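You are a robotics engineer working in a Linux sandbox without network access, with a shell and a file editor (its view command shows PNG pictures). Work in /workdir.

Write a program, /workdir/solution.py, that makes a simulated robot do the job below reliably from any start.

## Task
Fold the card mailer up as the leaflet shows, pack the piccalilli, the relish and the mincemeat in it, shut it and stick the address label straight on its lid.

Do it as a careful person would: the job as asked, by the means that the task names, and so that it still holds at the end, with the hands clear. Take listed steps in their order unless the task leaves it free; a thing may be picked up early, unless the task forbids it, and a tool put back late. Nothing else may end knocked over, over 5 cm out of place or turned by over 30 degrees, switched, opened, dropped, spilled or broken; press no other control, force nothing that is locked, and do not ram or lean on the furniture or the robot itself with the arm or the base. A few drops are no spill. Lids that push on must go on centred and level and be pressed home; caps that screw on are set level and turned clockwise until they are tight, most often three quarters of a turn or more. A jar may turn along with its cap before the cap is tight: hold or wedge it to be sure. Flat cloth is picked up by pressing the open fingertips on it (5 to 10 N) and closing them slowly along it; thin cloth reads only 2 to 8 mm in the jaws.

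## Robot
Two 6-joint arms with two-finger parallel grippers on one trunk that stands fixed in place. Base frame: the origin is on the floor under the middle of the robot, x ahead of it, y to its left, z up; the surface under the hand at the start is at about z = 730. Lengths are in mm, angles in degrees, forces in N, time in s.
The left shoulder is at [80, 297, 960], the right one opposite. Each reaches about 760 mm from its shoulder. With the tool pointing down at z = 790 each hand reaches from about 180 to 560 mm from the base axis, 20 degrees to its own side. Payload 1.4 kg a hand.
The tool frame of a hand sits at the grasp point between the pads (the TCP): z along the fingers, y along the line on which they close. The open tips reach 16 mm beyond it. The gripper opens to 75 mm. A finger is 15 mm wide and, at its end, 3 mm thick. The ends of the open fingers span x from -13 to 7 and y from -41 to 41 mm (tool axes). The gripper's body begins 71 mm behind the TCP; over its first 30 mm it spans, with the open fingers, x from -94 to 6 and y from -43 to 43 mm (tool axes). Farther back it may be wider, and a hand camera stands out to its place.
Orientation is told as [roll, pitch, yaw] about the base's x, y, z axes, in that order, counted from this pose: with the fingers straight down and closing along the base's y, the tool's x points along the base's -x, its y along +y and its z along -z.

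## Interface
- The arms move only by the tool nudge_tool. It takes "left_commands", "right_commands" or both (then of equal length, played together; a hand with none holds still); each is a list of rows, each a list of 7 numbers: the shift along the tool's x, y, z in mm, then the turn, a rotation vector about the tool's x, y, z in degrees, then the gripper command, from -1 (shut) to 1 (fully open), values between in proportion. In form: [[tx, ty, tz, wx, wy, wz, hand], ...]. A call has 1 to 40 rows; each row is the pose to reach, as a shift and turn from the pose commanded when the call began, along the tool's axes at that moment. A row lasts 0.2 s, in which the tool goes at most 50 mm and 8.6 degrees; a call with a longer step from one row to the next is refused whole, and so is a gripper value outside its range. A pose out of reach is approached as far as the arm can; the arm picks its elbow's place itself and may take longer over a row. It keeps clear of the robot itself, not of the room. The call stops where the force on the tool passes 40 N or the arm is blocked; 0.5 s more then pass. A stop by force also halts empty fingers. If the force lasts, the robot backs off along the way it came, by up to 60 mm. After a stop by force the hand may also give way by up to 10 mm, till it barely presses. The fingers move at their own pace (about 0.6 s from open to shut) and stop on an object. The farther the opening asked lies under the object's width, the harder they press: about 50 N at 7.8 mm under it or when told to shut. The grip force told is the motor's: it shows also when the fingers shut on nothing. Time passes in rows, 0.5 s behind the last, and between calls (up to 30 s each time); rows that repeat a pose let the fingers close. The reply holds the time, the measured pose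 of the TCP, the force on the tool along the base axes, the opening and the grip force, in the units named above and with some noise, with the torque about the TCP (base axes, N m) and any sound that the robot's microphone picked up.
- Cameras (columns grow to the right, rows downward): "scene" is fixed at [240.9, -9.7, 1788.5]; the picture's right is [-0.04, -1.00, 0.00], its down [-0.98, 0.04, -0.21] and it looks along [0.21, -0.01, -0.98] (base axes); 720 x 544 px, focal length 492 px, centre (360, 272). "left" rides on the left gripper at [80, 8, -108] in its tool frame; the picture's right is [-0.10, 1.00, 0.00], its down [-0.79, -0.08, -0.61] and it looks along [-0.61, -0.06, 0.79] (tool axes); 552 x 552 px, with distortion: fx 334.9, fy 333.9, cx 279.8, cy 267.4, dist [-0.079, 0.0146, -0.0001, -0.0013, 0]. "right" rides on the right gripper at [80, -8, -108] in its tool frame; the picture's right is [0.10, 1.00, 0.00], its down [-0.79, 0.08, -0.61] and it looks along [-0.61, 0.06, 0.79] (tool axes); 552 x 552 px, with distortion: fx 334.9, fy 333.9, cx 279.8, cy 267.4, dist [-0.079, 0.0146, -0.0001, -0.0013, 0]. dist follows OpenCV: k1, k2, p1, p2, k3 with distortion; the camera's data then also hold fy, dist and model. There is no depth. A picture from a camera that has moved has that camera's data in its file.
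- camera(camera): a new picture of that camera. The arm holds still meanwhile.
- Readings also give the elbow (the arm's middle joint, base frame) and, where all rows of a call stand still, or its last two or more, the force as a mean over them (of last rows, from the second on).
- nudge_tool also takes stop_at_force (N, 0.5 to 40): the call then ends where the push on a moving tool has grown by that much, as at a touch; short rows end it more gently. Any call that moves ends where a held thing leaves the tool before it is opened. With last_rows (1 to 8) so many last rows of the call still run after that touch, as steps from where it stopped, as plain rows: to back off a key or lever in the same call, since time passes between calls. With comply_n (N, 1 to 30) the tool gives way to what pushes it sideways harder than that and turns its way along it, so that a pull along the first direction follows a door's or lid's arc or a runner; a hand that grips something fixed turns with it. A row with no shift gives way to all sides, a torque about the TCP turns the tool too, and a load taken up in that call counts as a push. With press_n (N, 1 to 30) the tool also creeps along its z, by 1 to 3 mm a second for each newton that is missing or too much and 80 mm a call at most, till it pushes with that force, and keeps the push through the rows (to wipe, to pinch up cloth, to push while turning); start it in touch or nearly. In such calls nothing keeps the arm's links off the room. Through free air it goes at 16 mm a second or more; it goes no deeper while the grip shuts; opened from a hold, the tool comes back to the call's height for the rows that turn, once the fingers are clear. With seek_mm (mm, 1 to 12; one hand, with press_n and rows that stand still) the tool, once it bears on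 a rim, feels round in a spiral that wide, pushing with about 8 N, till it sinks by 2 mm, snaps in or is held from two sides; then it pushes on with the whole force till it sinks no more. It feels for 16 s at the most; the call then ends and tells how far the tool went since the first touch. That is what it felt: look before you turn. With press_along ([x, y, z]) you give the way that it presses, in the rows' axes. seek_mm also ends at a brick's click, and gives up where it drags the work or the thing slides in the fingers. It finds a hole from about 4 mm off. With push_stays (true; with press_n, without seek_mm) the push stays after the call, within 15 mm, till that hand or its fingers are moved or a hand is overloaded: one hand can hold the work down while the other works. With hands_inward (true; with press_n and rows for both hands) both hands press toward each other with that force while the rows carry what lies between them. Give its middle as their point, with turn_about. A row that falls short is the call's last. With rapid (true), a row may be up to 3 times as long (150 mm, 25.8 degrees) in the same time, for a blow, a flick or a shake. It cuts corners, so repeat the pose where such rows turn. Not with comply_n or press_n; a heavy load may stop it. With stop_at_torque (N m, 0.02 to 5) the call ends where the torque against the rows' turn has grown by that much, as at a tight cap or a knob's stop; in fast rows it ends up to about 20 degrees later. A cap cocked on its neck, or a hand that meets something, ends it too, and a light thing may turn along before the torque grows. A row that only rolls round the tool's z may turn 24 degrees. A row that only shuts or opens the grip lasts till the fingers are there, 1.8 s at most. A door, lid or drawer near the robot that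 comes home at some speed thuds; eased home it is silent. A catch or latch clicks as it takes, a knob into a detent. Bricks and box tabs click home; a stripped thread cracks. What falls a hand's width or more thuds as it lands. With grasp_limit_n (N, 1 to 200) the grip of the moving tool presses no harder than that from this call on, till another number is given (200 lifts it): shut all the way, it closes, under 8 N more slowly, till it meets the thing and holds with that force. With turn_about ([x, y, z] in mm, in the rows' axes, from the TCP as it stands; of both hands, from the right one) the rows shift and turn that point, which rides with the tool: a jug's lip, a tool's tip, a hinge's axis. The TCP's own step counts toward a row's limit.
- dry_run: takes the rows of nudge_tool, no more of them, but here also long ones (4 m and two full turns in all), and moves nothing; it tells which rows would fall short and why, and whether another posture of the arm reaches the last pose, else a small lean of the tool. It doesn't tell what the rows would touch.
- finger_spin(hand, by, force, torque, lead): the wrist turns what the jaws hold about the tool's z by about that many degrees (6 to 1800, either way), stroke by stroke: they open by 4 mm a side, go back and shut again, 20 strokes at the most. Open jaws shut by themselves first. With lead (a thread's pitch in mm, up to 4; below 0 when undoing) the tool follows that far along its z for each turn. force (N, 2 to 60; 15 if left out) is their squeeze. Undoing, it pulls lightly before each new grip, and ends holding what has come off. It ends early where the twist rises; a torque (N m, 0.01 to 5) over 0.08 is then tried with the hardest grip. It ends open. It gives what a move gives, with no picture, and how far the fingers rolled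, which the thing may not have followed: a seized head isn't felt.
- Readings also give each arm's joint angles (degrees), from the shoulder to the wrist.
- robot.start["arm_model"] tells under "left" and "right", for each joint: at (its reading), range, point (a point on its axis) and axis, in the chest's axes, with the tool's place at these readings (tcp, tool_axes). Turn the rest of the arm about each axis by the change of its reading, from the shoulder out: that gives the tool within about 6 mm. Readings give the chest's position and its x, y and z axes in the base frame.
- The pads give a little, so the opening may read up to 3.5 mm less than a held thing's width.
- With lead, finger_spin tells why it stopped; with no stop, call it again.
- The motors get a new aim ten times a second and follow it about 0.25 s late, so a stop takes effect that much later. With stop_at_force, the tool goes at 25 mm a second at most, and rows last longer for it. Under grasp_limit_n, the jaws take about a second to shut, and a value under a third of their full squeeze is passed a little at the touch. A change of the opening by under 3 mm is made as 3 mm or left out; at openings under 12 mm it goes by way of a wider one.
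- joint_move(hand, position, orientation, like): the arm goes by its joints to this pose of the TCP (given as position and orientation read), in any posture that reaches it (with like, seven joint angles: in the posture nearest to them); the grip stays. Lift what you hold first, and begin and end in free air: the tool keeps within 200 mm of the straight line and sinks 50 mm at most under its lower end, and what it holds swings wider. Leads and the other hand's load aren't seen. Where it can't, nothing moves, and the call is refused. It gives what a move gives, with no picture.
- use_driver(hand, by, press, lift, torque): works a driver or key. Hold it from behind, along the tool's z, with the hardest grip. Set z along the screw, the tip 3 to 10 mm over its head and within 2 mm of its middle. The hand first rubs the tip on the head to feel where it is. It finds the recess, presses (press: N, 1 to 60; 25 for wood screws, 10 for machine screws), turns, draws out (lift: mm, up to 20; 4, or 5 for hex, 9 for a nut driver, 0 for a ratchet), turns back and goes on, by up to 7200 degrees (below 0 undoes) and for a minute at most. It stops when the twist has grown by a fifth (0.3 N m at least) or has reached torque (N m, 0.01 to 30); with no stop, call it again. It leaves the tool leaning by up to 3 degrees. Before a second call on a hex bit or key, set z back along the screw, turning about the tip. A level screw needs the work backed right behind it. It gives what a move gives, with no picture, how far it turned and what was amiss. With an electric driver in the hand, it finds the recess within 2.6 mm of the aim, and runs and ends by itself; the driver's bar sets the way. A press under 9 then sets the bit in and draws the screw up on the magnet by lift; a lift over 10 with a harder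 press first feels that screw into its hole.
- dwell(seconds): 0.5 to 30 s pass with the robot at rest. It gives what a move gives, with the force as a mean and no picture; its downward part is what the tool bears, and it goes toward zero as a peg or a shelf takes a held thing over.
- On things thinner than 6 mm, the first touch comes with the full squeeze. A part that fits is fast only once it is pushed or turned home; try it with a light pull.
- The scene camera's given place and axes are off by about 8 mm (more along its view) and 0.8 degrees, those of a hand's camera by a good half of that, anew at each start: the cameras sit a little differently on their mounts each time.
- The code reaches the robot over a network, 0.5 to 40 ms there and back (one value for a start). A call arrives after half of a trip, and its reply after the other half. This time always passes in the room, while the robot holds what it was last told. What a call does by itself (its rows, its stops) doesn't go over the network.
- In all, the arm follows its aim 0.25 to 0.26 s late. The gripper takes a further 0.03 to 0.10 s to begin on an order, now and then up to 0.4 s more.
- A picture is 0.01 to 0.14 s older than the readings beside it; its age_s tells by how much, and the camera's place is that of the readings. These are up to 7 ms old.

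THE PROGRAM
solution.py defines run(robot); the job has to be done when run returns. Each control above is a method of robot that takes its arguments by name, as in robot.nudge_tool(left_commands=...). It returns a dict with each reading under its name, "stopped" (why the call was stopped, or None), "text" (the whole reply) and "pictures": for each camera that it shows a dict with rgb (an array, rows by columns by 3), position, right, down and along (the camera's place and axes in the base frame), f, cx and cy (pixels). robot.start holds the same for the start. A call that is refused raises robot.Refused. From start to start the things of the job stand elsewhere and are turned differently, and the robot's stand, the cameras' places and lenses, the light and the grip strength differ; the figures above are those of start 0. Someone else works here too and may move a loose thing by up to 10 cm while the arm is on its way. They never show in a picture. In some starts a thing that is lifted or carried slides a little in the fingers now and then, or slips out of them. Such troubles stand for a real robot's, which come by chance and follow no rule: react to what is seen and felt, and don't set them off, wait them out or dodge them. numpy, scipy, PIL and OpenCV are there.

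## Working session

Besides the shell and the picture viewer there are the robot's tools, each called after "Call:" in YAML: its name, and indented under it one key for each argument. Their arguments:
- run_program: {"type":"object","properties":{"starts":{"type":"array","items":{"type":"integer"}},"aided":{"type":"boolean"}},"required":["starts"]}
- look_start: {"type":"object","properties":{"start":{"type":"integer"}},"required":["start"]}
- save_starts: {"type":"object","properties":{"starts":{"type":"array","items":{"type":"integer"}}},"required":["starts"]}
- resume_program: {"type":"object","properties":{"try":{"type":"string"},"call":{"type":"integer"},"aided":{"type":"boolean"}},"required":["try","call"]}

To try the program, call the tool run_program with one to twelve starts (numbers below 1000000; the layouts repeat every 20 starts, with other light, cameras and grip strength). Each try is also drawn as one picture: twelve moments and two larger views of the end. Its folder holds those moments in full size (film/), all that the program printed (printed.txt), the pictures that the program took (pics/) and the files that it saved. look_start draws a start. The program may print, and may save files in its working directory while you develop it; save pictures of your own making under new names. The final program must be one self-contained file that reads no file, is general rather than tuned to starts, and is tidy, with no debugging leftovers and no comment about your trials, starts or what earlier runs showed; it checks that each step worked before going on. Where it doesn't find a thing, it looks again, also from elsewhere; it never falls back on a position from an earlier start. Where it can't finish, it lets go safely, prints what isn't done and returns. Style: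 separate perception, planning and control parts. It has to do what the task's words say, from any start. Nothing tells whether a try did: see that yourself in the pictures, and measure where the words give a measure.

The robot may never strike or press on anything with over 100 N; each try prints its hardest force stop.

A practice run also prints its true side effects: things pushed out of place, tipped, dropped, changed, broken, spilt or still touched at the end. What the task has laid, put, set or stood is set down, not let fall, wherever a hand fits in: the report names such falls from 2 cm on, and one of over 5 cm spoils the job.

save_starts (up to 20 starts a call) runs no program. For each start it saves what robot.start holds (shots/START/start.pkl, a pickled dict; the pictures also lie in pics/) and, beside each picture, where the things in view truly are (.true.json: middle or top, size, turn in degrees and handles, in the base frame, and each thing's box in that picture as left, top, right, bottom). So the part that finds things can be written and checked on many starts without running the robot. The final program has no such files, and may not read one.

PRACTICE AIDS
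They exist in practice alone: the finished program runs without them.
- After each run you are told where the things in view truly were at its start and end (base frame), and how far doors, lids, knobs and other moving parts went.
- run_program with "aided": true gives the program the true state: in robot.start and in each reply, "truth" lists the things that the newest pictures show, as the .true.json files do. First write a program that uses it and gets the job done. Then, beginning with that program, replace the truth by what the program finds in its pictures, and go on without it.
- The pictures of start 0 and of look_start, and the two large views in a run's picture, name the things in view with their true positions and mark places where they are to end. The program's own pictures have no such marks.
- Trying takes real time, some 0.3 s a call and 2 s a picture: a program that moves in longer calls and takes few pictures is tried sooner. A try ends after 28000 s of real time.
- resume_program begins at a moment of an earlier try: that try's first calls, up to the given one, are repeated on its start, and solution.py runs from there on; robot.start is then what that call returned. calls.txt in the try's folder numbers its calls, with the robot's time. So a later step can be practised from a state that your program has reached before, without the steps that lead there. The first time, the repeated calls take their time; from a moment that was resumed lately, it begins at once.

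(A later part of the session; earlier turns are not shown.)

Call:
run_program:
  starts: [345,346,347,350,351,352,354,355,356,357,358,359]
  aided: true

```text
start 345: the program ran to its end; ended at 1338 s after 587 calls; force stops 0; side effects: none; picture: runs/112_start345/film.png
truly, at the start (base frame, mm): card mailer middle [295.0, -37.0, 740.0], turned -91.0 degrees; piccalilli middle [271.0, 256.0, 758.0], turned -127.0 degrees; card mailer inside top [299.0, -37.0, 742.0], turned -91.0 degrees; relish middle [266.0, 326.0, 758.0], turned -175.0 degrees; mincemeat middle [476.0, 251.0, 758.0], turned -76.0 degrees; address label middle [407.0, -373.0, 814.0], turned -91.0 degrees; card mailer left inner wall middle [297.0, 139.0, 740.0], turned to -0.0 degrees (shut 90.0, open 0.0); card mailer left wall top middle [297.0, 110.0, 740.0], turned to -0.0 degrees (shut 90.0, open 0.0); card mailer left outer wall middle [296.0, 81.0, 740.0], turned to 0.0 degrees (shut 90.0, open 0.0); card mailer left back ear middle [373.0, 72.0, 740.0], turned to 0.0 degrees (shut 90.0, open 0.0); card mailer front wall middle [217.0, -36.0, 740.0], turned to 0.0 degrees (shut 90.0, open 0.0); card mailer left front ear middle [220.0, 74.0, 740.0], turned to -0.0 degrees (shut 90.0, open 0.0); card mailer right front ear middle [217.0, -146.0, 740.0], turned to -0.0 degrees (shut 90.0, open 0.0); card mailer right outer wall middle [293.0, -154.0, 740.0], turned to 0.0 degrees (shut 90.0, open 0.0); card mailer back wall middle [373.0, -38.0, 740.0], turned to -0.0 degrees (shut 90.0, open 0.0); parcel project board middle [362.0, -38.0, 734.0], turned -91.0 degrees
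truly, at the end (base frame, mm): address label middle [384.0, 16.0, 793.0], turned -89.0 degrees; label feeder middle [459.0, -374.0, 776.0], turned -90.0 degrees; card mailer left wall top middle [384.0, 129.0, 793.0], turned to 91.9 degrees (shut 90.0, open 0.0); card mailer left outer wall middle [384.0, 132.0, 767.0], turned to 89.5 degrees (shut 90.0, open 0.0); card mailer left inner wall middle [384.0, 125.0, 768.0], turned to 87.3 degrees (shut 90.0, open 0.0); card mailer left lid wing middle [385.0, 121.0, 772.0], turned to 89.0 degrees (shut 90.0, open 0.0)
truly, parts that move: card mailer left inner wall turns from 90 (shut) to 0 (open) degrees: -0 at the start, -0 to 110.3 on the way, 87.3 at the end; card mailer left wall top turns from 90 (shut) to 0 (open) degrees: -0 at the start, -0.4 to 99.4 on the way, 91.9 at the end; card mailer left outer wall turns from 90 (shut) to 0 (open) degrees: 0 at the start, -1.6 to 90.5 on the way, 89.5 at the end; card mailer left back ear turns from 90 (shut) to 0 (open) degrees: 0 at the start, -17.4 to 157.1 on the way, 89.4 at the end; card mailer front wall turns from 90 (shut) to 0 (open) degrees: 0 at the start, 0 to 136.4 on the way, 89.3 at the end; card mailer left front ear turns from 90 (shut) to 0 (open) degrees: -0 at the start, -3.8 to 156.8 on the way, 89.4 at the end; card mailer right front ear turns from 90 (shut) to 0 (open) degrees: -0 at the start, -3.8 to 160.4 on the way, 89.4 at the end; card mailer right outer wall turns from 90 (shut) to 0 (open) degrees: 0 at the start, 0 to 90.6 on the way, 89.5 at the end

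start 346: the program ran to its end; ended at 1304 s after 575 calls; force stops 0; side effects: none; picture: runs/112_start346/film.png
truly, at the start (base frame, mm): card mailer middle [386.0, -10.0, 740.0], turned -91.0 degrees; piccalilli middle [323.0, 312.0, 758.0], turned 46.0 degrees; card mailer inside top [390.0, -10.0, 742.0], turned -91.0 degrees; relish middle [481.0, 329.0, 758.0], turned -91.0 degrees; mincemeat middle [629.0, 330.0, 758.0], turned 54.0 degrees; address label middle [499.0, -346.0, 814.0], turned -91.0 degrees; card mailer right front ear middle [308.0, -119.0, 740.0], turned to -0.0 degrees (shut 90.0, open 0.0); card mailer right outer wall middle [385.0, -128.0, 740.0], turned to 0.0 degrees (shut 90.0, open 0.0); card mailer left inner wall middle [387.0, 166.0, 740.0], turned to -0.0 degrees (shut 90.0, open 0.0); card mailer front wall middle [308.0, -9.0, 740.0], turned to 0.0 degrees (shut 90.0, open 0.0); card mailer right wall top middle [385.0, -158.0, 740.0], turned to -0.0 degrees (shut 90.0, open 0.0); card mailer left wall top middle [387.0, 137.0, 740.0], turned to -0.0 degrees (shut 90.0, open 0.0); card mailer right inner wall middle [384.0, -187.0, 740.0], turned to -0.0 degrees (shut 90.0, open 0.0); card mailer left outer wall middle [387.0, 107.0, 740.0], turned to 0.0 degrees (shut 90.0, open 0.0); card mailer right back ear middle [462.0, -121.0, 740.0], turned to 0.0 degrees (shut 90.0, open 0.0); card mailer left front ear middle [310.0, 100.0, 740.0], turned to -0.0 degrees (shut 90.0, open 0.0)
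truly, at the end (base frame, mm): address label middle [380.0, 22.0, 793.0], turned -89.0 degrees; label feeder middle [552.0, -347.0, 776.0], turned -90.0 degrees; card mailer left wall top middle [385.0, 127.0, 794.0], turned to 90.2 degrees (shut 90.0, open 0.0); card mailer left outer wall middle [385.0, 131.0, 767.0], turned to 89.5 degrees (shut 90.0, open 0.0); card mailer left lid wing middle [385.0, 118.0, 772.0], turned to 92.8 degrees (shut 90.0, open 0.0)
truly, parts that move: card mailer right front ear turns from 90 (shut) to 0 (open) degrees: -0 at the start, -5.8 to 161.7 on the way, 89.4 at the end; card mailer right outer wall turns from 90 (shut) to 0 (open) degrees: 0 at the start, 0 to 90.5 on the way, 89.5 at the end; card mailer left inner wall turns from 90 (shut) to 0 (open) degrees: -0 at the start, -0 to 109.4 on the way, 89 at the end; card mailer front wall turns from 90 (shut) to 0 (open) degrees: 0 at the start, 0 to 137.4 on the way, 89.3 at the end; card mailer right wall top turns from 90 (shut) to 0 (open) degrees: -0 at the start, -0 to 98.1 on the way, 88 at the end; card mailer left wall top turns from 90 (shut) to 0 (open) degrees: -0 at the start, -0.2 to 99.4 on the way, 90.2 at the end; card mailer right inner wall turns from 90 (shut) to 0 (open) degrees: -0 at the start, -0 to 109.7 on the way, 91.2 at the end; card mailer left outer wall turns from 90 (shut) to 0 (open) degrees: 0 at the start, -1.1 to 90.5 on the way, 89.5 at the end

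start 347: the program ran to its end; ended at 1548 s after 707 calls; force stops 0; side effects: none; picture: runs/112_start347/film.png
truly, at the start (base frame, mm): card mailer middle [357.0, 18.0, 740.0], turned -90.0 degrees; piccalilli middle [330.0, 373.0, 758.0], turned 3.0 degrees; card mailer inside top [361.0, 18.0, 742.0], turned -90.0 degrees; relish middle [448.0, 358.0, 758.0], turned -90.0 degrees; mincemeat middle [534.0, 308.0, 758.0], turned -75.0 degrees; address label middle [474.0, -317.0, 814.0], turned -90.0 degrees; card mailer right front ear middle [281.0, -92.0, 740.0], turned to -0.0 degrees (shut 90.0, open 0.0); card mailer front wall middle [280.0, 17.0, 740.0], turned to 0.0 degrees (shut 90.0, open 0.0); card mailer right outer wall middle [358.0, -100.0, 740.0], turned to 0.0 degrees (shut 90.0, open 0.0); card mailer right wall top middle [358.0, -130.0, 740.0], turned to -0.0 degrees (shut 90.0, open 0.0); card mailer right inner wall middle [358.0, -159.0, 740.0], turned to -0.0 degrees (shut 90.0, open 0.0); card mailer right back ear middle [434.0, -92.0, 740.0], turned to 0.0 degrees (shut 90.0, open 0.0); parcel project board middle [424.0, 18.0, 734.0], turned -90.0 degrees; card mailer back wall middle [436.0, 18.0, 740.0], turned to -0.0 degrees (shut 90.0, open 0.0); card mailer left front ear middle [280.0, 127.0, 740.0], turned to -0.0 degrees (shut 90.0, open 0.0); card mailer left outer wall middle [357.0, 135.0, 740.0], turned to 0.0 degrees (shut 90.0, open 0.0)
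truly, at the end (base frame, mm): card mailer middle [389.0, 34.0, 740.0], turned -94.0 degrees; piccalilli middle [404.0, 37.0, 761.0], turned -81.0 degrees; card mailer inside top [393.0, 34.0, 742.0], turned -94.0 degrees; relish middle [380.0, -10.0, 761.0], turned 176.0 degrees; mincemeat middle [389.0, 91.0, 761.0], turned 131.0 degrees; address label middle [474.0, -317.0, 814.0], turned -90.0 degrees; card mailer right lid wing middle [420.0, -51.0, 845.0], turned to 81.4 degrees (shut 90.0, open 0.0); card mailer left lid wing middle [432.0, 110.0, 845.0], turned to 90.7 degrees (shut 90.0, open 0.0); card mailer tuck flap middle [430.0, 31.0, 905.0], turned to 62.5 degrees (shut 90.0, open 0.0); card mailer right wall top middle [383.0, -54.0, 794.0], turned to 84.1 degrees (shut 90.0, open 0.0); card mailer left wall top middle [396.0, 121.0, 793.0], turned to 90.5 degrees (shut 90.0, open 0.0); card mailer lid middle [445.0, 30.0, 843.0], turned to -3.4 degrees (shut 90.0, open 0.0); card mailer left front ear middle [367.0, 124.0, 766.0], turned to 89.4 degrees (shut 90.0, open 0.0); card mailer right outer wall middle [382.0, -57.0, 767.0], turned to 89.5 degrees (shut 90.0, open 0.0); card mailer right inner wall middle [383.0, -50.0, 769.0], turned to 95.1 degrees (shut 90.0, open 0.0); card mailer left outer wall middle [396.0, 125.0, 767.0], turned to 89.5 degrees (shut 90.0, open 0.0)
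truly, parts that move: card mailer right front ear turns from 90 (shut) to 0 (open) degrees: -0 at the start, -2.9 to 159.1 on the way, 89.4 at the end; card mailer front wall turns from 90 (shut) to 0 (open) degrees: 0 at the start, 0 to 135.9 on the way, 89.4 at the end; card mailer right outer wall turns from 90 (shut) to 0 (open) degrees: 0 at the start, 0 to 90.5 on the way, 89.5 at the end; card mailer right wall top turns from 90 (shut) to 0 (open) degrees: -0 at the start, -0 to 97.8 on the way, 84.1 at the end; card mailer right inner wall turns from 90 (shut) to 0 (open) degrees: -0 at the start, -0 to 108.5 on the way, 95.1 at the end; card mailer right back ear turns from 90 (shut) to 0 (open) degrees: 0 at the start, -33.5 to 157.8 on the way, 89.4 at the end; card mailer back wall turns from 90 (shut) to 0 (open) degrees: -0 at the start, -0 to 150.3 on the way, 89 at the end; card mailer left front ear turns from 90 (shut) to 0 (open) degrees: -0 at the start, -2.9 to 161.7 on the way, 89.4 at the end
Could not pack the piccalilli: the piccalilli is not in the hand.

start 350: the program ran to its end; ended at 1410 s after 638 calls; force stops 0; side effects: none; picture: runs/112_start350/film.png
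truly, at the start (base frame, mm): card mailer middle [391.0, -155.0, 740.0], turned -91.0 degrees; piccalilli middle [318.0, 29.0, 758.0], turned -95.0 degrees; card mailer inside top [395.0, -155.0, 742.0], turned -91.0 degrees; relish middle [359.0, 141.0, 758.0], turned 171.0 degrees; mincemeat middle [625.0, 185.0, 758.0], turned -104.0 degrees; address label middle [499.0, -492.0, 814.0], turned -91.0 degrees; card mailer front wall middle [313.0, -153.0, 740.0], turned to 0.0 degrees (shut 90.0, open 0.0); card mailer right front ear middle [312.0, -263.0, 740.0], turned to -0.0 degrees (shut 90.0, open 0.0); card mailer left front ear middle [316.0, -44.0, 740.0], turned to -0.0 degrees (shut 90.0, open 0.0); card mailer right outer wall middle [388.0, -272.0, 740.0], turned to 0.0 degrees (shut 90.0, open 0.0); card mailer right wall top middle [387.0, -302.0, 740.0], turned to -0.0 degrees (shut 90.0, open 0.0); card mailer left outer wall middle [393.0, -37.0, 740.0], turned to 0.0 degrees (shut 90.0, open 0.0); card mailer right inner wall middle [387.0, -331.0, 740.0], turned to -0.0 degrees (shut 90.0, open 0.0); parcel project board middle [458.0, -156.0, 734.0], turned -91.0 degrees; card mailer back wall middle [469.0, -157.0, 740.0], turned to -0.0 degrees (shut 90.0, open 0.0); card mailer right back ear middle [465.0, -266.0, 740.0], turned to 0.0 degrees (shut 90.0, open 0.0)
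truly, at the end (base frame, mm): address label middle [389.0, 19.0, 794.0], turned -90.0 degrees; label feeder middle [551.0, -494.0, 776.0], turned -91.0 degrees; card mailer left wall top middle [384.0, 128.0, 793.0], turned to 91.7 degrees (shut 90.0, open 0.0); card mailer left outer wall middle [384.0, 132.0, 767.0], turned to 89.5 degrees (shut 90.0, open 0.0); card mailer left inner wall middle [384.0, 124.0, 768.0], turned to 87.5 degrees (shut 90.0, open 0.0); card mailer left lid wing middle [385.0, 119.0, 772.0], turned to 91.8 degrees (shut 90.0, open 0.0)
truly, parts that move: card mailer front wall turns from 90 (shut) to 0 (open) degrees: 0 at the start, 0 to 135.5 on the way, 89.3 at the end; card mailer right front ear turns from 90 (shut) to 0 (open) degrees: -0 at the start, -2.2 to 166.8 on the way, 89.4 at the end; card mailer left front ear turns from 90 (shut) to 0 (open) degrees: -0 at the start, -2.2 to 158.2 on the way, 89.4 at the end; card mailer right outer wall turns from 90 (shut) to 0 (open) degrees: 0 at the start, 0 to 90.7 on the way, 89.5 at the end; card mailer right wall top turns from 90 (shut) to 0 (open) degrees: -0 at the start, -0 to 98.1 on the way, 88.1 at the end; card mailer left outer wall turns from 90 (shut) to 0 (open) degrees: 0 at the start, -1.6 to 90.5 on the way, 89.5 at the end; card mailer right inner wall turns from 90 (shut) to 0 (open) degrees: -0 at the start, -0 to 109.7 on the way, 91.1 at the end; card mailer back wall turns from 90 (shut) to 0 (open) degrees: -0 at the start, -0 to 151.4 on the way, 91.2 at the end
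Could not move the piccalilli aside: the piccalilli is no longer where it was.

start 351: the program ran to its end; ended at 1324 s after 590 calls; force stops 0; side effects: none; picture: runs/112_start351/film.png
truly, at the start (base frame, mm): card mailer middle [402.0, -32.0, 740.0], turned -91.0 degrees; piccalilli middle [368.0, 295.0, 758.0], turned 176.0 degrees; card mailer inside top [406.0, -32.0, 742.0], turned -91.0 degrees; relish middle [497.0, 307.0, 758.0], turned -91.0 degrees; mincemeat middle [634.0, 323.0, 758.0], turned -16.0 degrees; address label middle [514.0, -368.0, 814.0], turned -91.0 degrees; card mailer front wall middle [324.0, -31.0, 740.0], turned to 0.0 degrees (shut 90.0, open 0.0); card mailer right front ear middle [324.0, -141.0, 740.0], turned to -0.0 degrees (shut 90.0, open 0.0); card mailer left front ear middle [326.0, 79.0, 740.0], turned to -0.0 degrees (shut 90.0, open 0.0); card mailer right outer wall middle [400.0, -149.0, 740.0], turned to 0.0 degrees (shut 90.0, open 0.0); card mailer right wall top middle [400.0, -179.0, 740.0], turned to -0.0 degrees (shut 90.0, open 0.0); card mailer left outer wall middle [403.0, 86.0, 740.0], turned to 0.0 degrees (shut 90.0, open 0.0); card mailer right inner wall middle [400.0, -208.0, 740.0], turned to -0.0 degrees (shut 90.0, open 0.0); parcel project board middle [469.0, -32.0, 734.0], turned -91.0 degrees; card mailer back wall middle [480.0, -33.0, 740.0], turned to -0.0 degrees (shut 90.0, open 0.0); card mailer left wall top middle [403.0, 116.0, 740.0], turned to -0.0 degrees (shut 90.0, open 0.0)
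truly, at the end (base frame, mm): address label middle [384.0, 21.0, 793.0], turned -90.0 degrees; label feeder middle [566.0, -369.0, 776.0], turned -91.0 degrees; card mailer left wall top middle [383.0, 128.0, 793.0], turned to 91.6 degrees (shut 90.0, open 0.0); card mailer left outer wall middle [383.0, 131.0, 767.0], turned to 89.5 degrees (shut 90.0, open 0.0); card mailer left inner wall middle [383.0, 124.0, 768.0], turned to 87.7 degrees (shut 90.0, open 0.0); card mailer left lid wing middle [384.0, 119.0, 772.0], turned to 91.8 degrees (shut 90.0, open 0.0)
truly, parts that move: card mailer front wall turns from 90 (shut) to 0 (open) degrees: 0 at the start, 0 to 136.8 on the way, 89.3 at the end; card mailer right front ear turns from 90 (shut) to 0 (open) degrees: -0 at the start, -4.5 to 163.8 on the way, 89.4 at the end; card mailer left front ear turns from 90 (shut) to 0 (open) degrees: -0 at the start, -4.5 to 161.2 on the way, 89.4 at the end; card mailer right outer wall turns from 90 (shut) to 0 (open) degrees: 0 at the start, 0 to 90.5 on the way, 89.5 at the end; card mailer right wall top turns from 90 (shut) to 0 (open) degrees: -0 at the start, -0 to 99.3 on the way, 82.7 at the end; card mailer left outer wall turns from 90 (shut) to 0 (open) degrees: 0 at the start, -1.8 to 90.5 on the way, 89.5 at the end; card mailer right inner wall turns from 90 (shut) to 0 (open) degrees: -0 at the start, -0 to 110.6 on the way, 96.4 at the end; card mailer back wall turns from 90 (shut) to 0 (open) degrees: -0 at the start, -0 to 154.7 on the way, 91.2 at the end
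Could not pack the mincemeat: the mincemeat is no longer where it was.

start 352: the program ran to its end; ended at 1370 s after 626 calls; force stops 0; side effects: none; picture: runs/112_start352/film.png
truly, at the start (base frame, mm): card mailer middle [445.0, -100.0, 740.0], turned -90.0 degrees; piccalilli middle [369.0, 154.0, 758.0], turned 127.0 degrees; card mailer inside top [449.0, -100.0, 742.0], turned -90.0 degrees; relish middle [446.0, 166.0, 758.0], turned -111.0 degrees; mincemeat middle [722.0, 193.0, 755.0], turned -115.0 degrees; address label middle [561.0, -435.0, 814.0], turned -90.0 degrees; card mailer left front ear middle [368.0, 10.0, 740.0], turned to -0.0 degrees (shut 90.0, open 0.0); card mailer left inner wall middle [445.0, 76.0, 740.0], turned to -0.0 degrees (shut 90.0, open 0.0); card mailer left wall top middle [445.0, 47.0, 740.0], turned to -0.0 degrees (shut 90.0, open 0.0); card mailer left outer wall middle [445.0, 17.0, 740.0], turned to 0.0 degrees (shut 90.0, open 0.0); card mailer front wall middle [367.0, -100.0, 740.0], turned to 0.0 degrees (shut 90.0, open 0.0); card mailer left back ear middle [522.0, 10.0, 740.0], turned to 0.0 degrees (shut 90.0, open 0.0); card mailer right inner wall middle [445.0, -276.0, 740.0], turned to -0.0 degrees (shut 90.0, open 0.0); label feeder middle [613.0, -435.0, 776.0], turned -90.0 degrees; parcel project board middle [512.0, -100.0, 734.0], turned -90.0 degrees; card mailer right wall top middle [445.0, -247.0, 740.0], turned to -0.0 degrees (shut 90.0, open 0.0)
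truly, at the end (base frame, mm): address label middle [381.0, 24.0, 793.0], turned -93.0 degrees; label feeder middle [614.0, -436.0, 776.0], turned -89.0 degrees; card mailer left wall top middle [385.0, 131.0, 794.0], turned to 89.1 degrees (shut 90.0, open 0.0); card mailer left outer wall middle [385.0, 134.0, 767.0], turned to 89.5 degrees (shut 90.0, open 0.0); card mailer left inner wall middle [385.0, 127.0, 768.0], turned to 90.1 degrees (shut 90.0, open 0.0); card mailer left lid wing middle [385.0, 122.0, 772.0], turned to 89.9 degrees (shut 90.0, open 0.0)
truly, parts that move: card mailer left front ear turns from 90 (shut) to 0 (open) degrees: -0 at the start, -0.8 to 161.9 on the way, 89.4 at the end; card mailer left inner wall turns from 90 (shut) to 0 (open) degrees: -0 at the start, -0 to 109.1 on the way, 90.1 at the end; card mailer left wall top turns from 90 (shut) to 0 (open) degrees: -0 at the start, -0.2 to 99.3 on the way, 89.1 at the end; card mailer left outer wall turns from 90 (shut) to 0 (open) degrees: 0 at the start, -0.6 to 90.5 on the way, 89.5 at the end; card mailer front wall turns from 90 (shut) to 0 (open) degrees: 0 at the start, 0 to 134.6 on the way, 89.3 at the end; card mailer left back ear turns from 90 (shut) to 0 (open) degrees: 0 at the start, -13.1 to 157.2 on the way, 89.4 at the end; card mailer right inner wall turns from 90 (shut) to 0 (open) degrees: -0 at the start, -0 to 109.5 on the way, 97.5 at the end; card mailer right wall top turns from 90 (shut) to 0 (open) degrees: -0 at the start, -0 to 95.4 on the way, 81.6 at the end

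start 354: the program ran to its end; ended at 1454 s after 643 calls; force stops 0; side effects: none; picture: runs/112_start354/film.png
truly, at the start (base frame, mm): card mailer middle [351.0, -105.0, 740.0], turned -89.0 degrees; piccalilli middle [290.0, 232.0, 758.0], turned 161.0 degrees; card mailer inside top [355.0, -105.0, 742.0], turned -89.0 degrees; relish middle [438.0, 340.0, 755.0], turned -14.0 degrees; mincemeat middle [599.0, 225.0, 758.0], turned -38.0 degrees; address label middle [472.0, -438.0, 814.0], turned -89.0 degrees; card mailer left inner wall middle [349.0, 72.0, 740.0], turned to -0.0 degrees (shut 90.0, open 0.0); card mailer left wall top middle [349.0, 43.0, 740.0], turned to -0.0 degrees (shut 90.0, open 0.0); card mailer front wall middle [274.0, -106.0, 740.0], turned to 0.0 degrees (shut 90.0, open 0.0); card mailer left outer wall middle [350.0, 13.0, 740.0], turned to 0.0 degrees (shut 90.0, open 0.0); card mailer right front ear middle [276.0, -216.0, 740.0], turned to -0.0 degrees (shut 90.0, open 0.0); card mailer right outer wall middle [353.0, -222.0, 740.0], turned to 0.0 degrees (shut 90.0, open 0.0); card mailer left front ear middle [273.0, 4.0, 740.0], turned to -0.0 degrees (shut 90.0, open 0.0); card mailer left back ear middle [426.0, 6.0, 740.0], turned to 0.0 degrees (shut 90.0, open 0.0); card mailer right wall top middle [354.0, -252.0, 740.0], turned to -0.0 degrees (shut 90.0, open 0.0); card mailer back wall middle [430.0, -103.0, 740.0], turned to -0.0 degrees (shut 90.0, open 0.0)
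truly, at the end (base frame, mm): address label middle [388.0, 21.0, 793.0], turned -92.0 degrees; label feeder middle [526.0, -438.0, 776.0], turned -88.0 degrees; card mailer left wall top middle [387.0, 130.0, 793.0], turned to 91.3 degrees (shut 90.0, open 0.0); card mailer left outer wall middle [387.0, 134.0, 767.0], turned to 89.5 degrees (shut 90.0, open 0.0); card mailer left inner wall middle [387.0, 127.0, 768.0], turned to 88.0 degrees (shut 90.0, open 0.0); card mailer left lid wing middle [388.0, 121.0, 772.0], turned to 92.3 degrees (shut 90.0, open 0.0)
truly, parts that move: card mailer left inner wall turns from 90 (shut) to 0 (open) degrees: -0 at the start, -0 to 108.7 on the way, 88 at the end; card mailer left wall top turns from 90 (shut) to 0 (open) degrees: -0 at the start, -0.2 to 99.3 on the way, 91.3 at the end; card mailer front wall turns from 90 (shut) to 0 (open) degrees: 0 at the start, 0 to 137.3 on the way, 89.3 at the end; card mailer left outer wall turns from 90 (shut) to 0 (open) degrees: 0 at the start, -1.5 to 90.5 on the way, 89.5 at the end; card mailer right front ear turns from 90 (shut) to 0 (open) degrees: -0 at the start, -5.6 to 162.2 on the way, 89.4 at the end; card mailer right outer wall turns from 90 (shut) to 0 (open) degrees: 0 at the start, 0 to 90.5 on the way, 89.5 at the end; card mailer left front ear turns from 90 (shut) to 0 (open) degrees: -0 at the start, -5.6 to 163 on the way, 89.4 at the end; card mailer left back ear turns from 90 (shut) to 0 (open) degrees: 0 at the start, -39 to 158.3 on the way, 89.4 at the end

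start 355: the program ran to its end; ended at 1335 s after 596 calls; force stops 0; side effects: none; picture: runs/112_start355/film.png
truly, at the start (base frame, mm): card mailer middle [401.0, 22.0, 740.0], turned -91.0 degrees; piccalilli middle [306.0, 264.0, 758.0], turned 97.0 degrees; card mailer inside top [405.0, 22.0, 742.0], turned -91.0 degrees; relish middle [340.0, 346.0, 758.0], turned 78.0 degrees; mincemeat middle [582.0, 310.0, 758.0], turned -76.0 degrees; address label middle [513.0, -314.0, 814.0], turned -91.0 degrees; card mailer left inner wall middle [404.0, 199.0, 740.0], turned to -0.0 degrees (shut 90.0, open 0.0); card mailer left wall top middle [403.0, 170.0, 740.0], turned to -0.0 degrees (shut 90.0, open 0.0); card mailer left outer wall middle [403.0, 140.0, 740.0], turned to 0.0 degrees (shut 90.0, open 0.0); card mailer left front ear middle [326.0, 133.0, 740.0], turned to -0.0 degrees (shut 90.0, open 0.0); card mailer left back ear middle [479.0, 131.0, 740.0], turned to 0.0 degrees (shut 90.0, open 0.0); card mailer left lid wing middle [558.0, 119.0, 740.0], turned to 0.0 degrees (shut 90.0, open 0.0); card mailer front wall middle [323.0, 23.0, 740.0], turned to 0.0 degrees (shut 90.0, open 0.0); card mailer back wall middle [479.0, 21.0, 740.0], turned to -0.0 degrees (shut 90.0, open 0.0); parcel project board middle [468.0, 22.0, 734.0], turned -91.0 degrees; label feeder middle [565.0, -315.0, 776.0], turned -91.0 degrees
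truly, at the end (base frame, mm): address label middle [386.0, 20.0, 793.0], turned -92.0 degrees; label feeder middle [565.0, -315.0, 776.0], turned -91.0 degrees; card mailer left wall top middle [384.0, 125.0, 793.0], turned to 90.8 degrees (shut 90.0, open 0.0); card mailer left outer wall middle [384.0, 129.0, 767.0], turned to 89.5 degrees (shut 90.0, open 0.0); card mailer left lid wing middle [385.0, 117.0, 772.0], turned to 90.4 degrees (shut 90.0, open 0.0)
truly, parts that move: card mailer left inner wall turns from 90 (shut) to 0 (open) degrees: -0 at the start, -0 to 108.1 on the way, 88.4 at the end; card mailer left wall top turns from 90 (shut) to 0 (open) degrees: -0 at the start, -0.2 to 99.4 on the way, 90.8 at the end; card mailer left outer wall turns from 90 (shut) to 0 (open) degrees: 0 at the start, -2.6 to 90.5 on the way, 89.5 at the end; card mailer left front ear turns from 90 (shut) to 0 (open) degrees: -0 at the start, -2.9 to 166.3 on the way, 89.7 at the end; card mailer left back ear turns from 90 (shut) to 0 (open) degrees: 0 at the start, -42 to 156 on the way, 89.4 at the end; card mailer left lid wing turns from 90 (shut) to 0 (open) degrees: 0 at the start, -0.4 to 155.4 on the way, 90.4 at the end; card mailer front wall turns from 90 (shut) to 0 (open) degrees: 0 at the start, 0 to 135.9 on the way, 89.3 at the end; card mailer back wall turns from 90 (shut) to 0 (open) degrees: -0 at the start, -0 to 152.7 on the way, 91.2 at the end

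start 356: the program ran to its end; ended at 1366 s after 604 calls; force stops 0; side effects: none; picture: runs/112_start356/film.png
truly, at the start (base frame, mm): card mailer middle [285.0, -53.0, 740.0], turned -90.0 degrees; piccalilli middle [245.0, 297.0, 758.0], turned 142.0 degrees; card mailer inside top [289.0, -53.0, 742.0], turned -90.0 degrees; relish middle [209.0, 186.0, 758.0], turned 102.0 degrees; mincemeat middle [515.0, 282.0, 758.0], turned 1.0 degrees; address label middle [399.0, -389.0, 814.0], turned -90.0 degrees; card mailer front wall middle [208.0, -53.0, 740.0], turned to 0.0 degrees (shut 90.0, open 0.0); card mailer right outer wall middle [285.0, -171.0, 740.0], turned to 0.0 degrees (shut 90.0, open 0.0); card mailer right front ear middle [208.0, -163.0, 740.0], turned to -0.0 degrees (shut 90.0, open 0.0); card mailer back wall middle [364.0, -54.0, 740.0], turned to -0.0 degrees (shut 90.0, open 0.0); parcel project board middle [352.0, -54.0, 734.0], turned -90.0 degrees; card mailer left inner wall middle [287.0, 123.0, 740.0], turned to -0.0 degrees (shut 90.0, open 0.0); card mailer left wall top middle [286.0, 94.0, 740.0], turned to -0.0 degrees (shut 90.0, open 0.0); card mailer right wall top middle [284.0, -201.0, 740.0], turned to -0.0 degrees (shut 90.0, open 0.0); card mailer right back ear middle [361.0, -164.0, 740.0], turned to 0.0 degrees (shut 90.0, open 0.0); card mailer left outer wall middle [286.0, 64.0, 740.0], turned to 0.0 degrees (shut 90.0, open 0.0)
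truly, at the end (base frame, mm): address label middle [384.0, 22.0, 793.0], turned -91.0 degrees; label feeder middle [452.0, -390.0, 776.0], turned -90.0 degrees; card mailer left wall top middle [386.0, 129.0, 794.0], turned to 89.8 degrees (shut 90.0, open 0.0); card mailer left outer wall middle [386.0, 133.0, 767.0], turned to 89.5 degrees (shut 90.0, open 0.0); card mailer left lid wing middle [386.0, 121.0, 772.0], turned to 89.1 degrees (shut 90.0, open 0.0)
truly, parts that move: card mailer front wall turns from 90 (shut) to 0 (open) degrees: 0 at the start, 0 to 135.9 on the way, 89.3 at the end; card mailer right outer wall turns from 90 (shut) to 0 (open) degrees: 0 at the start, 0 to 90.5 on the way, 89.5 at the end; card mailer right front ear turns from 90 (shut) to 0 (open) degrees: -0 at the start, -2.8 to 153.1 on the way, 89.4 at the end; card mailer back wall turns from 90 (shut) to 0 (open) degrees: -0 at the start, -0 to 149.2 on the way, 91.2 at the end; card mailer left inner wall turns from 90 (shut) to 0 (open) degrees: -0 at the start, -0 to 109.7 on the way, 89.4 at the end; card mailer left wall top turns from 90 (shut) to 0 (open) degrees: -0 at the start, -0.3 to 99.3 on the way, 89.8 at the end; card mailer right wall top turns from 90 (shut) to 0 (open) degrees: -0 at the start, -0 to 97.2 on the way, 90.9 at the end; card mailer right back ear turns from 90 (shut) to 0 (open) degrees: 0 at the start, -29.6 to 167.3 on the way, 89.4 at the end

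start 357: the program ran to its end; ended at 1387 s after 618 calls; force stops 0; side effects: none; picture: runs/112_start357/film.png
truly, at the start (base frame, mm): card mailer middle [386.0, 6.0, 740.0], turned -89.0 degrees; piccalilli middle [308.0, 261.0, 758.0], turned -16.0 degrees; card mailer inside top [390.0, 6.0, 742.0], turned -89.0 degrees; relish middle [486.0, 203.0, 758.0], turned 110.0 degrees; mincemeat middle [657.0, 334.0, 755.0], turned -104.0 degrees; address label middle [507.0, -327.0, 814.0], turned -89.0 degrees; card mailer right front ear middle [311.0, -105.0, 740.0], turned to -0.0 degrees (shut 90.0, open 0.0); card mailer right outer wall middle [388.0, -112.0, 740.0], turned to 0.0 degrees (shut 90.0, open 0.0); card mailer right wall top middle [388.0, -141.0, 740.0], turned to -0.0 degrees (shut 90.0, open 0.0); card mailer right inner wall middle [389.0, -170.0, 740.0], turned to -0.0 degrees (shut 90.0, open 0.0); card mailer front wall middle [308.0, 5.0, 740.0], turned to 0.0 degrees (shut 90.0, open 0.0); card mailer right back ear middle [464.0, -103.0, 740.0], turned to 0.0 degrees (shut 90.0, open 0.0); card mailer left inner wall middle [383.0, 182.0, 740.0], turned to -0.0 degrees (shut 90.0, open 0.0); card mailer left wall top middle [384.0, 153.0, 740.0], turned to -0.0 degrees (shut 90.0, open 0.0); parcel project board middle [453.0, 7.0, 734.0], turned -89.0 degrees; card mailer back wall middle [464.0, 7.0, 740.0], turned to -0.0 degrees (shut 90.0, open 0.0)
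truly, at the end (base frame, mm): address label middle [378.0, 23.0, 793.0], turned -87.0 degrees; label feeder middle [560.0, -327.0, 776.0], turned -89.0 degrees; card mailer left wall top middle [385.0, 126.0, 794.0], turned to 89.5 degrees (shut 90.0, open 0.0); card mailer left outer wall middle [385.0, 130.0, 767.0], turned to 89.5 degrees (shut 90.0, open 0.0); card mailer left lid wing middle [385.0, 118.0, 772.0], turned to 91.2 degrees (shut 90.0, open 0.0)
truly, parts that move: card mailer right front ear turns from 90 (shut) to 0 (open) degrees: -0 at the start, -3.3 to 158.8 on the way, 89.4 at the end; card mailer right outer wall turns from 90 (shut) to 0 (open) degrees: 0 at the start, 0 to 90.5 on the way, 89.5 at the end; card mailer right wall top turns from 90 (shut) to 0 (open) degrees: -0 at the start, -0.1 to 98.4 on the way, 87.3 at the end; card mailer right inner wall turns from 90 (shut) to 0 (open) degrees: -0 at the start, -0 to 110.4 on the way, 91.9 at the end; card mailer front wall turns from 90 (shut) to 0 (open) degrees: 0 at the start, 0 to 136.2 on the way, 89.3 at the end; card mailer right back ear turns from 90 (shut) to 0 (open) degrees: 0 at the start, -32.2 to 156.1 on the way, 89.4 at the end; card mailer left inner wall turns from 90 (shut) to 0 (open) degrees: -0 at the start, -0 to 109 on the way, 89.7 at the end; card mailer left wall top turns from 90 (shut) to 0 (open) degrees: -0 at the start, -0.3 to 99.1 on the way, 89.5 at the end

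start 358: the program ran to its end; ended at 1477 s after 681 calls; force stops 0; side effects: none; picture: runs/112_start358/film.png
truly, at the start (base frame, mm): card mailer middle [342.0, -103.0, 740.0], turned -91.0 degrees; piccalilli middle [247.0, 82.0, 758.0], turned -139.0 degrees; card mailer inside top [346.0, -103.0, 742.0], turned -91.0 degrees; relish middle [355.0, 170.0, 758.0], turned 42.0 degrees; mincemeat middle [577.0, 227.0, 758.0], turned 164.0 degrees; address label middle [454.0, -439.0, 814.0], turned -91.0 degrees; card mailer right outer wall middle [341.0, -220.0, 740.0], turned to 0.0 degrees (shut 90.0, open 0.0); card mailer right back ear middle [417.0, -213.0, 740.0], turned to 0.0 degrees (shut 90.0, open 0.0); card mailer right wall top middle [340.0, -250.0, 740.0], turned to -0.0 degrees (shut 90.0, open 0.0); card mailer right front ear middle [264.0, -212.0, 740.0], turned to -0.0 degrees (shut 90.0, open 0.0); card mailer back wall middle [420.0, -104.0, 740.0], turned to -0.0 degrees (shut 90.0, open 0.0); parcel project board middle [409.0, -104.0, 734.0], turned -91.0 degrees; card mailer front wall middle [264.0, -102.0, 740.0], turned to 0.0 degrees (shut 90.0, open 0.0); card mailer right inner wall middle [340.0, -279.0, 740.0], turned to -0.0 degrees (shut 90.0, open 0.0); card mailer right lid wing middle [496.0, -203.0, 740.0], turned to 0.0 degrees (shut 90.0, open 0.0); card mailer lid middle [496.0, -105.0, 740.0], turned to -0.0 degrees (shut 90.0, open 0.0)
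truly, at the end (base frame, mm): card mailer middle [382.0, 34.0, 740.0], turned -94.0 degrees; piccalilli middle [396.0, 37.0, 761.0], turned 22.0 degrees; card mailer inside top [386.0, 34.0, 742.0], turned -94.0 degrees; relish middle [373.0, -7.0, 761.0], turned -63.0 degrees; mincemeat middle [381.0, 89.0, 761.0], turned 60.0 degrees; address label middle [454.0, -439.0, 814.0], turned -91.0 degrees; card mailer right lid wing middle [428.0, -49.0, 848.0], turned to 88.1 degrees (shut 90.0, open 0.0); card mailer left lid wing middle [439.0, 110.0, 848.0], turned to 89.4 degrees (shut 90.0, open 0.0); card mailer tuck flap middle [450.0, 29.0, 899.0], turned to 78.6 degrees (shut 90.0, open 0.0); card mailer right wall top middle [376.0, -53.0, 793.0], turned to 91.1 degrees (shut 90.0, open 0.0); card mailer left wall top middle [388.0, 122.0, 793.0], turned to 91.1 degrees (shut 90.0, open 0.0); card mailer left front ear middle [358.0, 124.0, 766.0], turned to 89.4 degrees (shut 90.0, open 0.0); card mailer right outer wall middle [375.0, -57.0, 767.0], turned to 89.5 degrees (shut 90.0, open 0.0); card mailer right inner wall middle [376.0, -50.0, 768.0], turned to 88.1 degrees (shut 90.0, open 0.0); card mailer left outer wall middle [388.0, 125.0, 767.0], turned to 89.5 degrees (shut 90.0, open 0.0); card mailer left inner wall middle [387.0, 118.0, 768.0], turned to 88.1 degrees (shut 90.0, open 0.0)
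truly, parts that move: card mailer right outer wall turns from 90 (shut) to 0 (open) degrees: 0 at the start, 0 to 90.6 on the way, 89.5 at the end; card mailer right back ear turns from 90 (shut) to 0 (open) degrees: 0 at the start, -37.8 to 166.1 on the way, 89.4 at the end; card mailer right wall top turns from 90 (shut) to 0 (open) degrees: -0 at the start, -0 to 98 on the way, 91.1 at the end; card mailer right front ear turns from 90 (shut) to 0 (open) degrees: -0 at the start, -3 to 161.9 on the way, 89.4 at the end; card mailer back wall turns from 90 (shut) to 0 (open) degrees: -0 at the start, -0 to 151.5 on the way, 90.5 at the end; card mailer front wall turns from 90 (shut) to 0 (open) degrees: 0 at the start, 0 to 136 on the way, 89.4 at the end; card mailer right inner wall turns from 90 (shut) to 0 (open) degrees: -0 at the start, -0 to 108.1 on the way, 88.1 at the end; card mailer right lid wing turns from 90 (shut) to 0 (open) degrees: 0 at the start, -1.3 to 154 on the way, 88.1 at the end

start 359: the program ran to its end; ended at 1473 s after 673 calls; force stops 0; side effects: none; picture: runs/112_start359/film.png
truly, at the start (base frame, mm): card mailer middle [349.0, -146.0, 740.0], turned -91.0 degrees; piccalilli middle [315.0, 107.0, 758.0], turned -44.0 degrees; card mailer inside top [353.0, -146.0, 742.0], turned -91.0 degrees; relish middle [324.0, 216.0, 758.0], turned 76.0 degrees; mincemeat middle [626.0, 152.0, 756.0], turned 11.0 degrees; address label middle [461.0, -482.0, 814.0], turned -91.0 degrees; card mailer right outer wall middle [347.0, -264.0, 740.0], turned to 0.0 degrees (shut 90.0, open 0.0); card mailer right front ear middle [271.0, -255.0, 740.0], turned to -0.0 degrees (shut 90.0, open 0.0);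 card mailer right wall top middle [347.0, -293.0, 740.0], turned to -0.0 degrees (shut 90.0, open 0.0); card mailer front wall middle [271.0, -145.0, 740.0], turned to 0.0 degrees (shut 90.0, open 0.0); card mailer right back ear middle [424.0, -257.0, 740.0], turned to 0.0 degrees (shut 90.0, open 0.0); card mailer right inner wall middle [347.0, -322.0, 740.0], turned to -0.0 degrees (shut 90.0, open 0.0); card mailer back wall middle [427.0, -147.0, 740.0], turned to -0.0 degrees (shut 90.0, open 0.0); parcel project board middle [416.0, -147.0, 734.0], turned -91.0 degrees; card mailer right lid wing middle [503.0, -247.0, 740.0], turned to 0.0 degrees (shut 90.0, open 0.0); card mailer left inner wall middle [351.0, 30.0, 740.0], turned to -0.0 degrees (shut 90.0, open 0.0)
truly, at the end (base frame, mm): address label middle [386.0, 17.0, 793.0], turned -91.0 degrees; label feeder middle [513.0, -484.0, 776.0], turned -90.0 degrees; card mailer left wall top middle [384.0, 127.0, 793.0], turned to 91.0 degrees (shut 90.0, open 0.0); card mailer left outer wall middle [384.0, 130.0, 767.0], turned to 89.5 degrees (shut 90.0, open 0.0); card mailer left inner wall middle [384.0, 123.0, 768.0], turned to 88.3 degrees (shut 90.0, open 0.0); card mailer left lid wing middle [385.0, 118.0, 772.0], turned to 92.5 degrees (shut 90.0, open 0.0); parcel project board middle [416.0, -147.0, 734.0], turned -91.0 degrees
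truly, parts that move: card mailer right outer wall turns from 90 (shut) to 0 (open) degrees: 0 at the start, 0 to 90.5 on the way, 89.5 at the end; card mailer right front ear turns from 90 (shut) to 0 (open) degrees: -0 at the start, -6 to 160.9 on the way, 89.4 at the end; card mailer right wall top turns from 90 (shut) to 0 (open) degrees: -0 at the start, -0 to 99 on the way, 84.9 at the end; card mailer front wall turns from 90 (shut) to 0 (open) degrees: 0 at the start, 0 to 137.5 on the way, 89.3 at the end; card mailer right back ear turns from 90 (shut) to 0 (open) degrees: 0 at the start, -39.3 to 158.6 on the way, 89.4 at the end; card mailer right inner wall turns from 90 (shut) to 0 (open) degrees: -0 at the start, -0 to 108.4 on the way, 94.3 at the end; card mailer back wall turns from 90 (shut) to 0 (open) degrees: -0 at the start, -0.1 to 151.9 on the way, 91.2 at the end; card mailer right lid wing turns from 90 (shut) to 0 (open) degrees: 0 at the start, 0 to 158.3 on the way, 91.5 at the end
```

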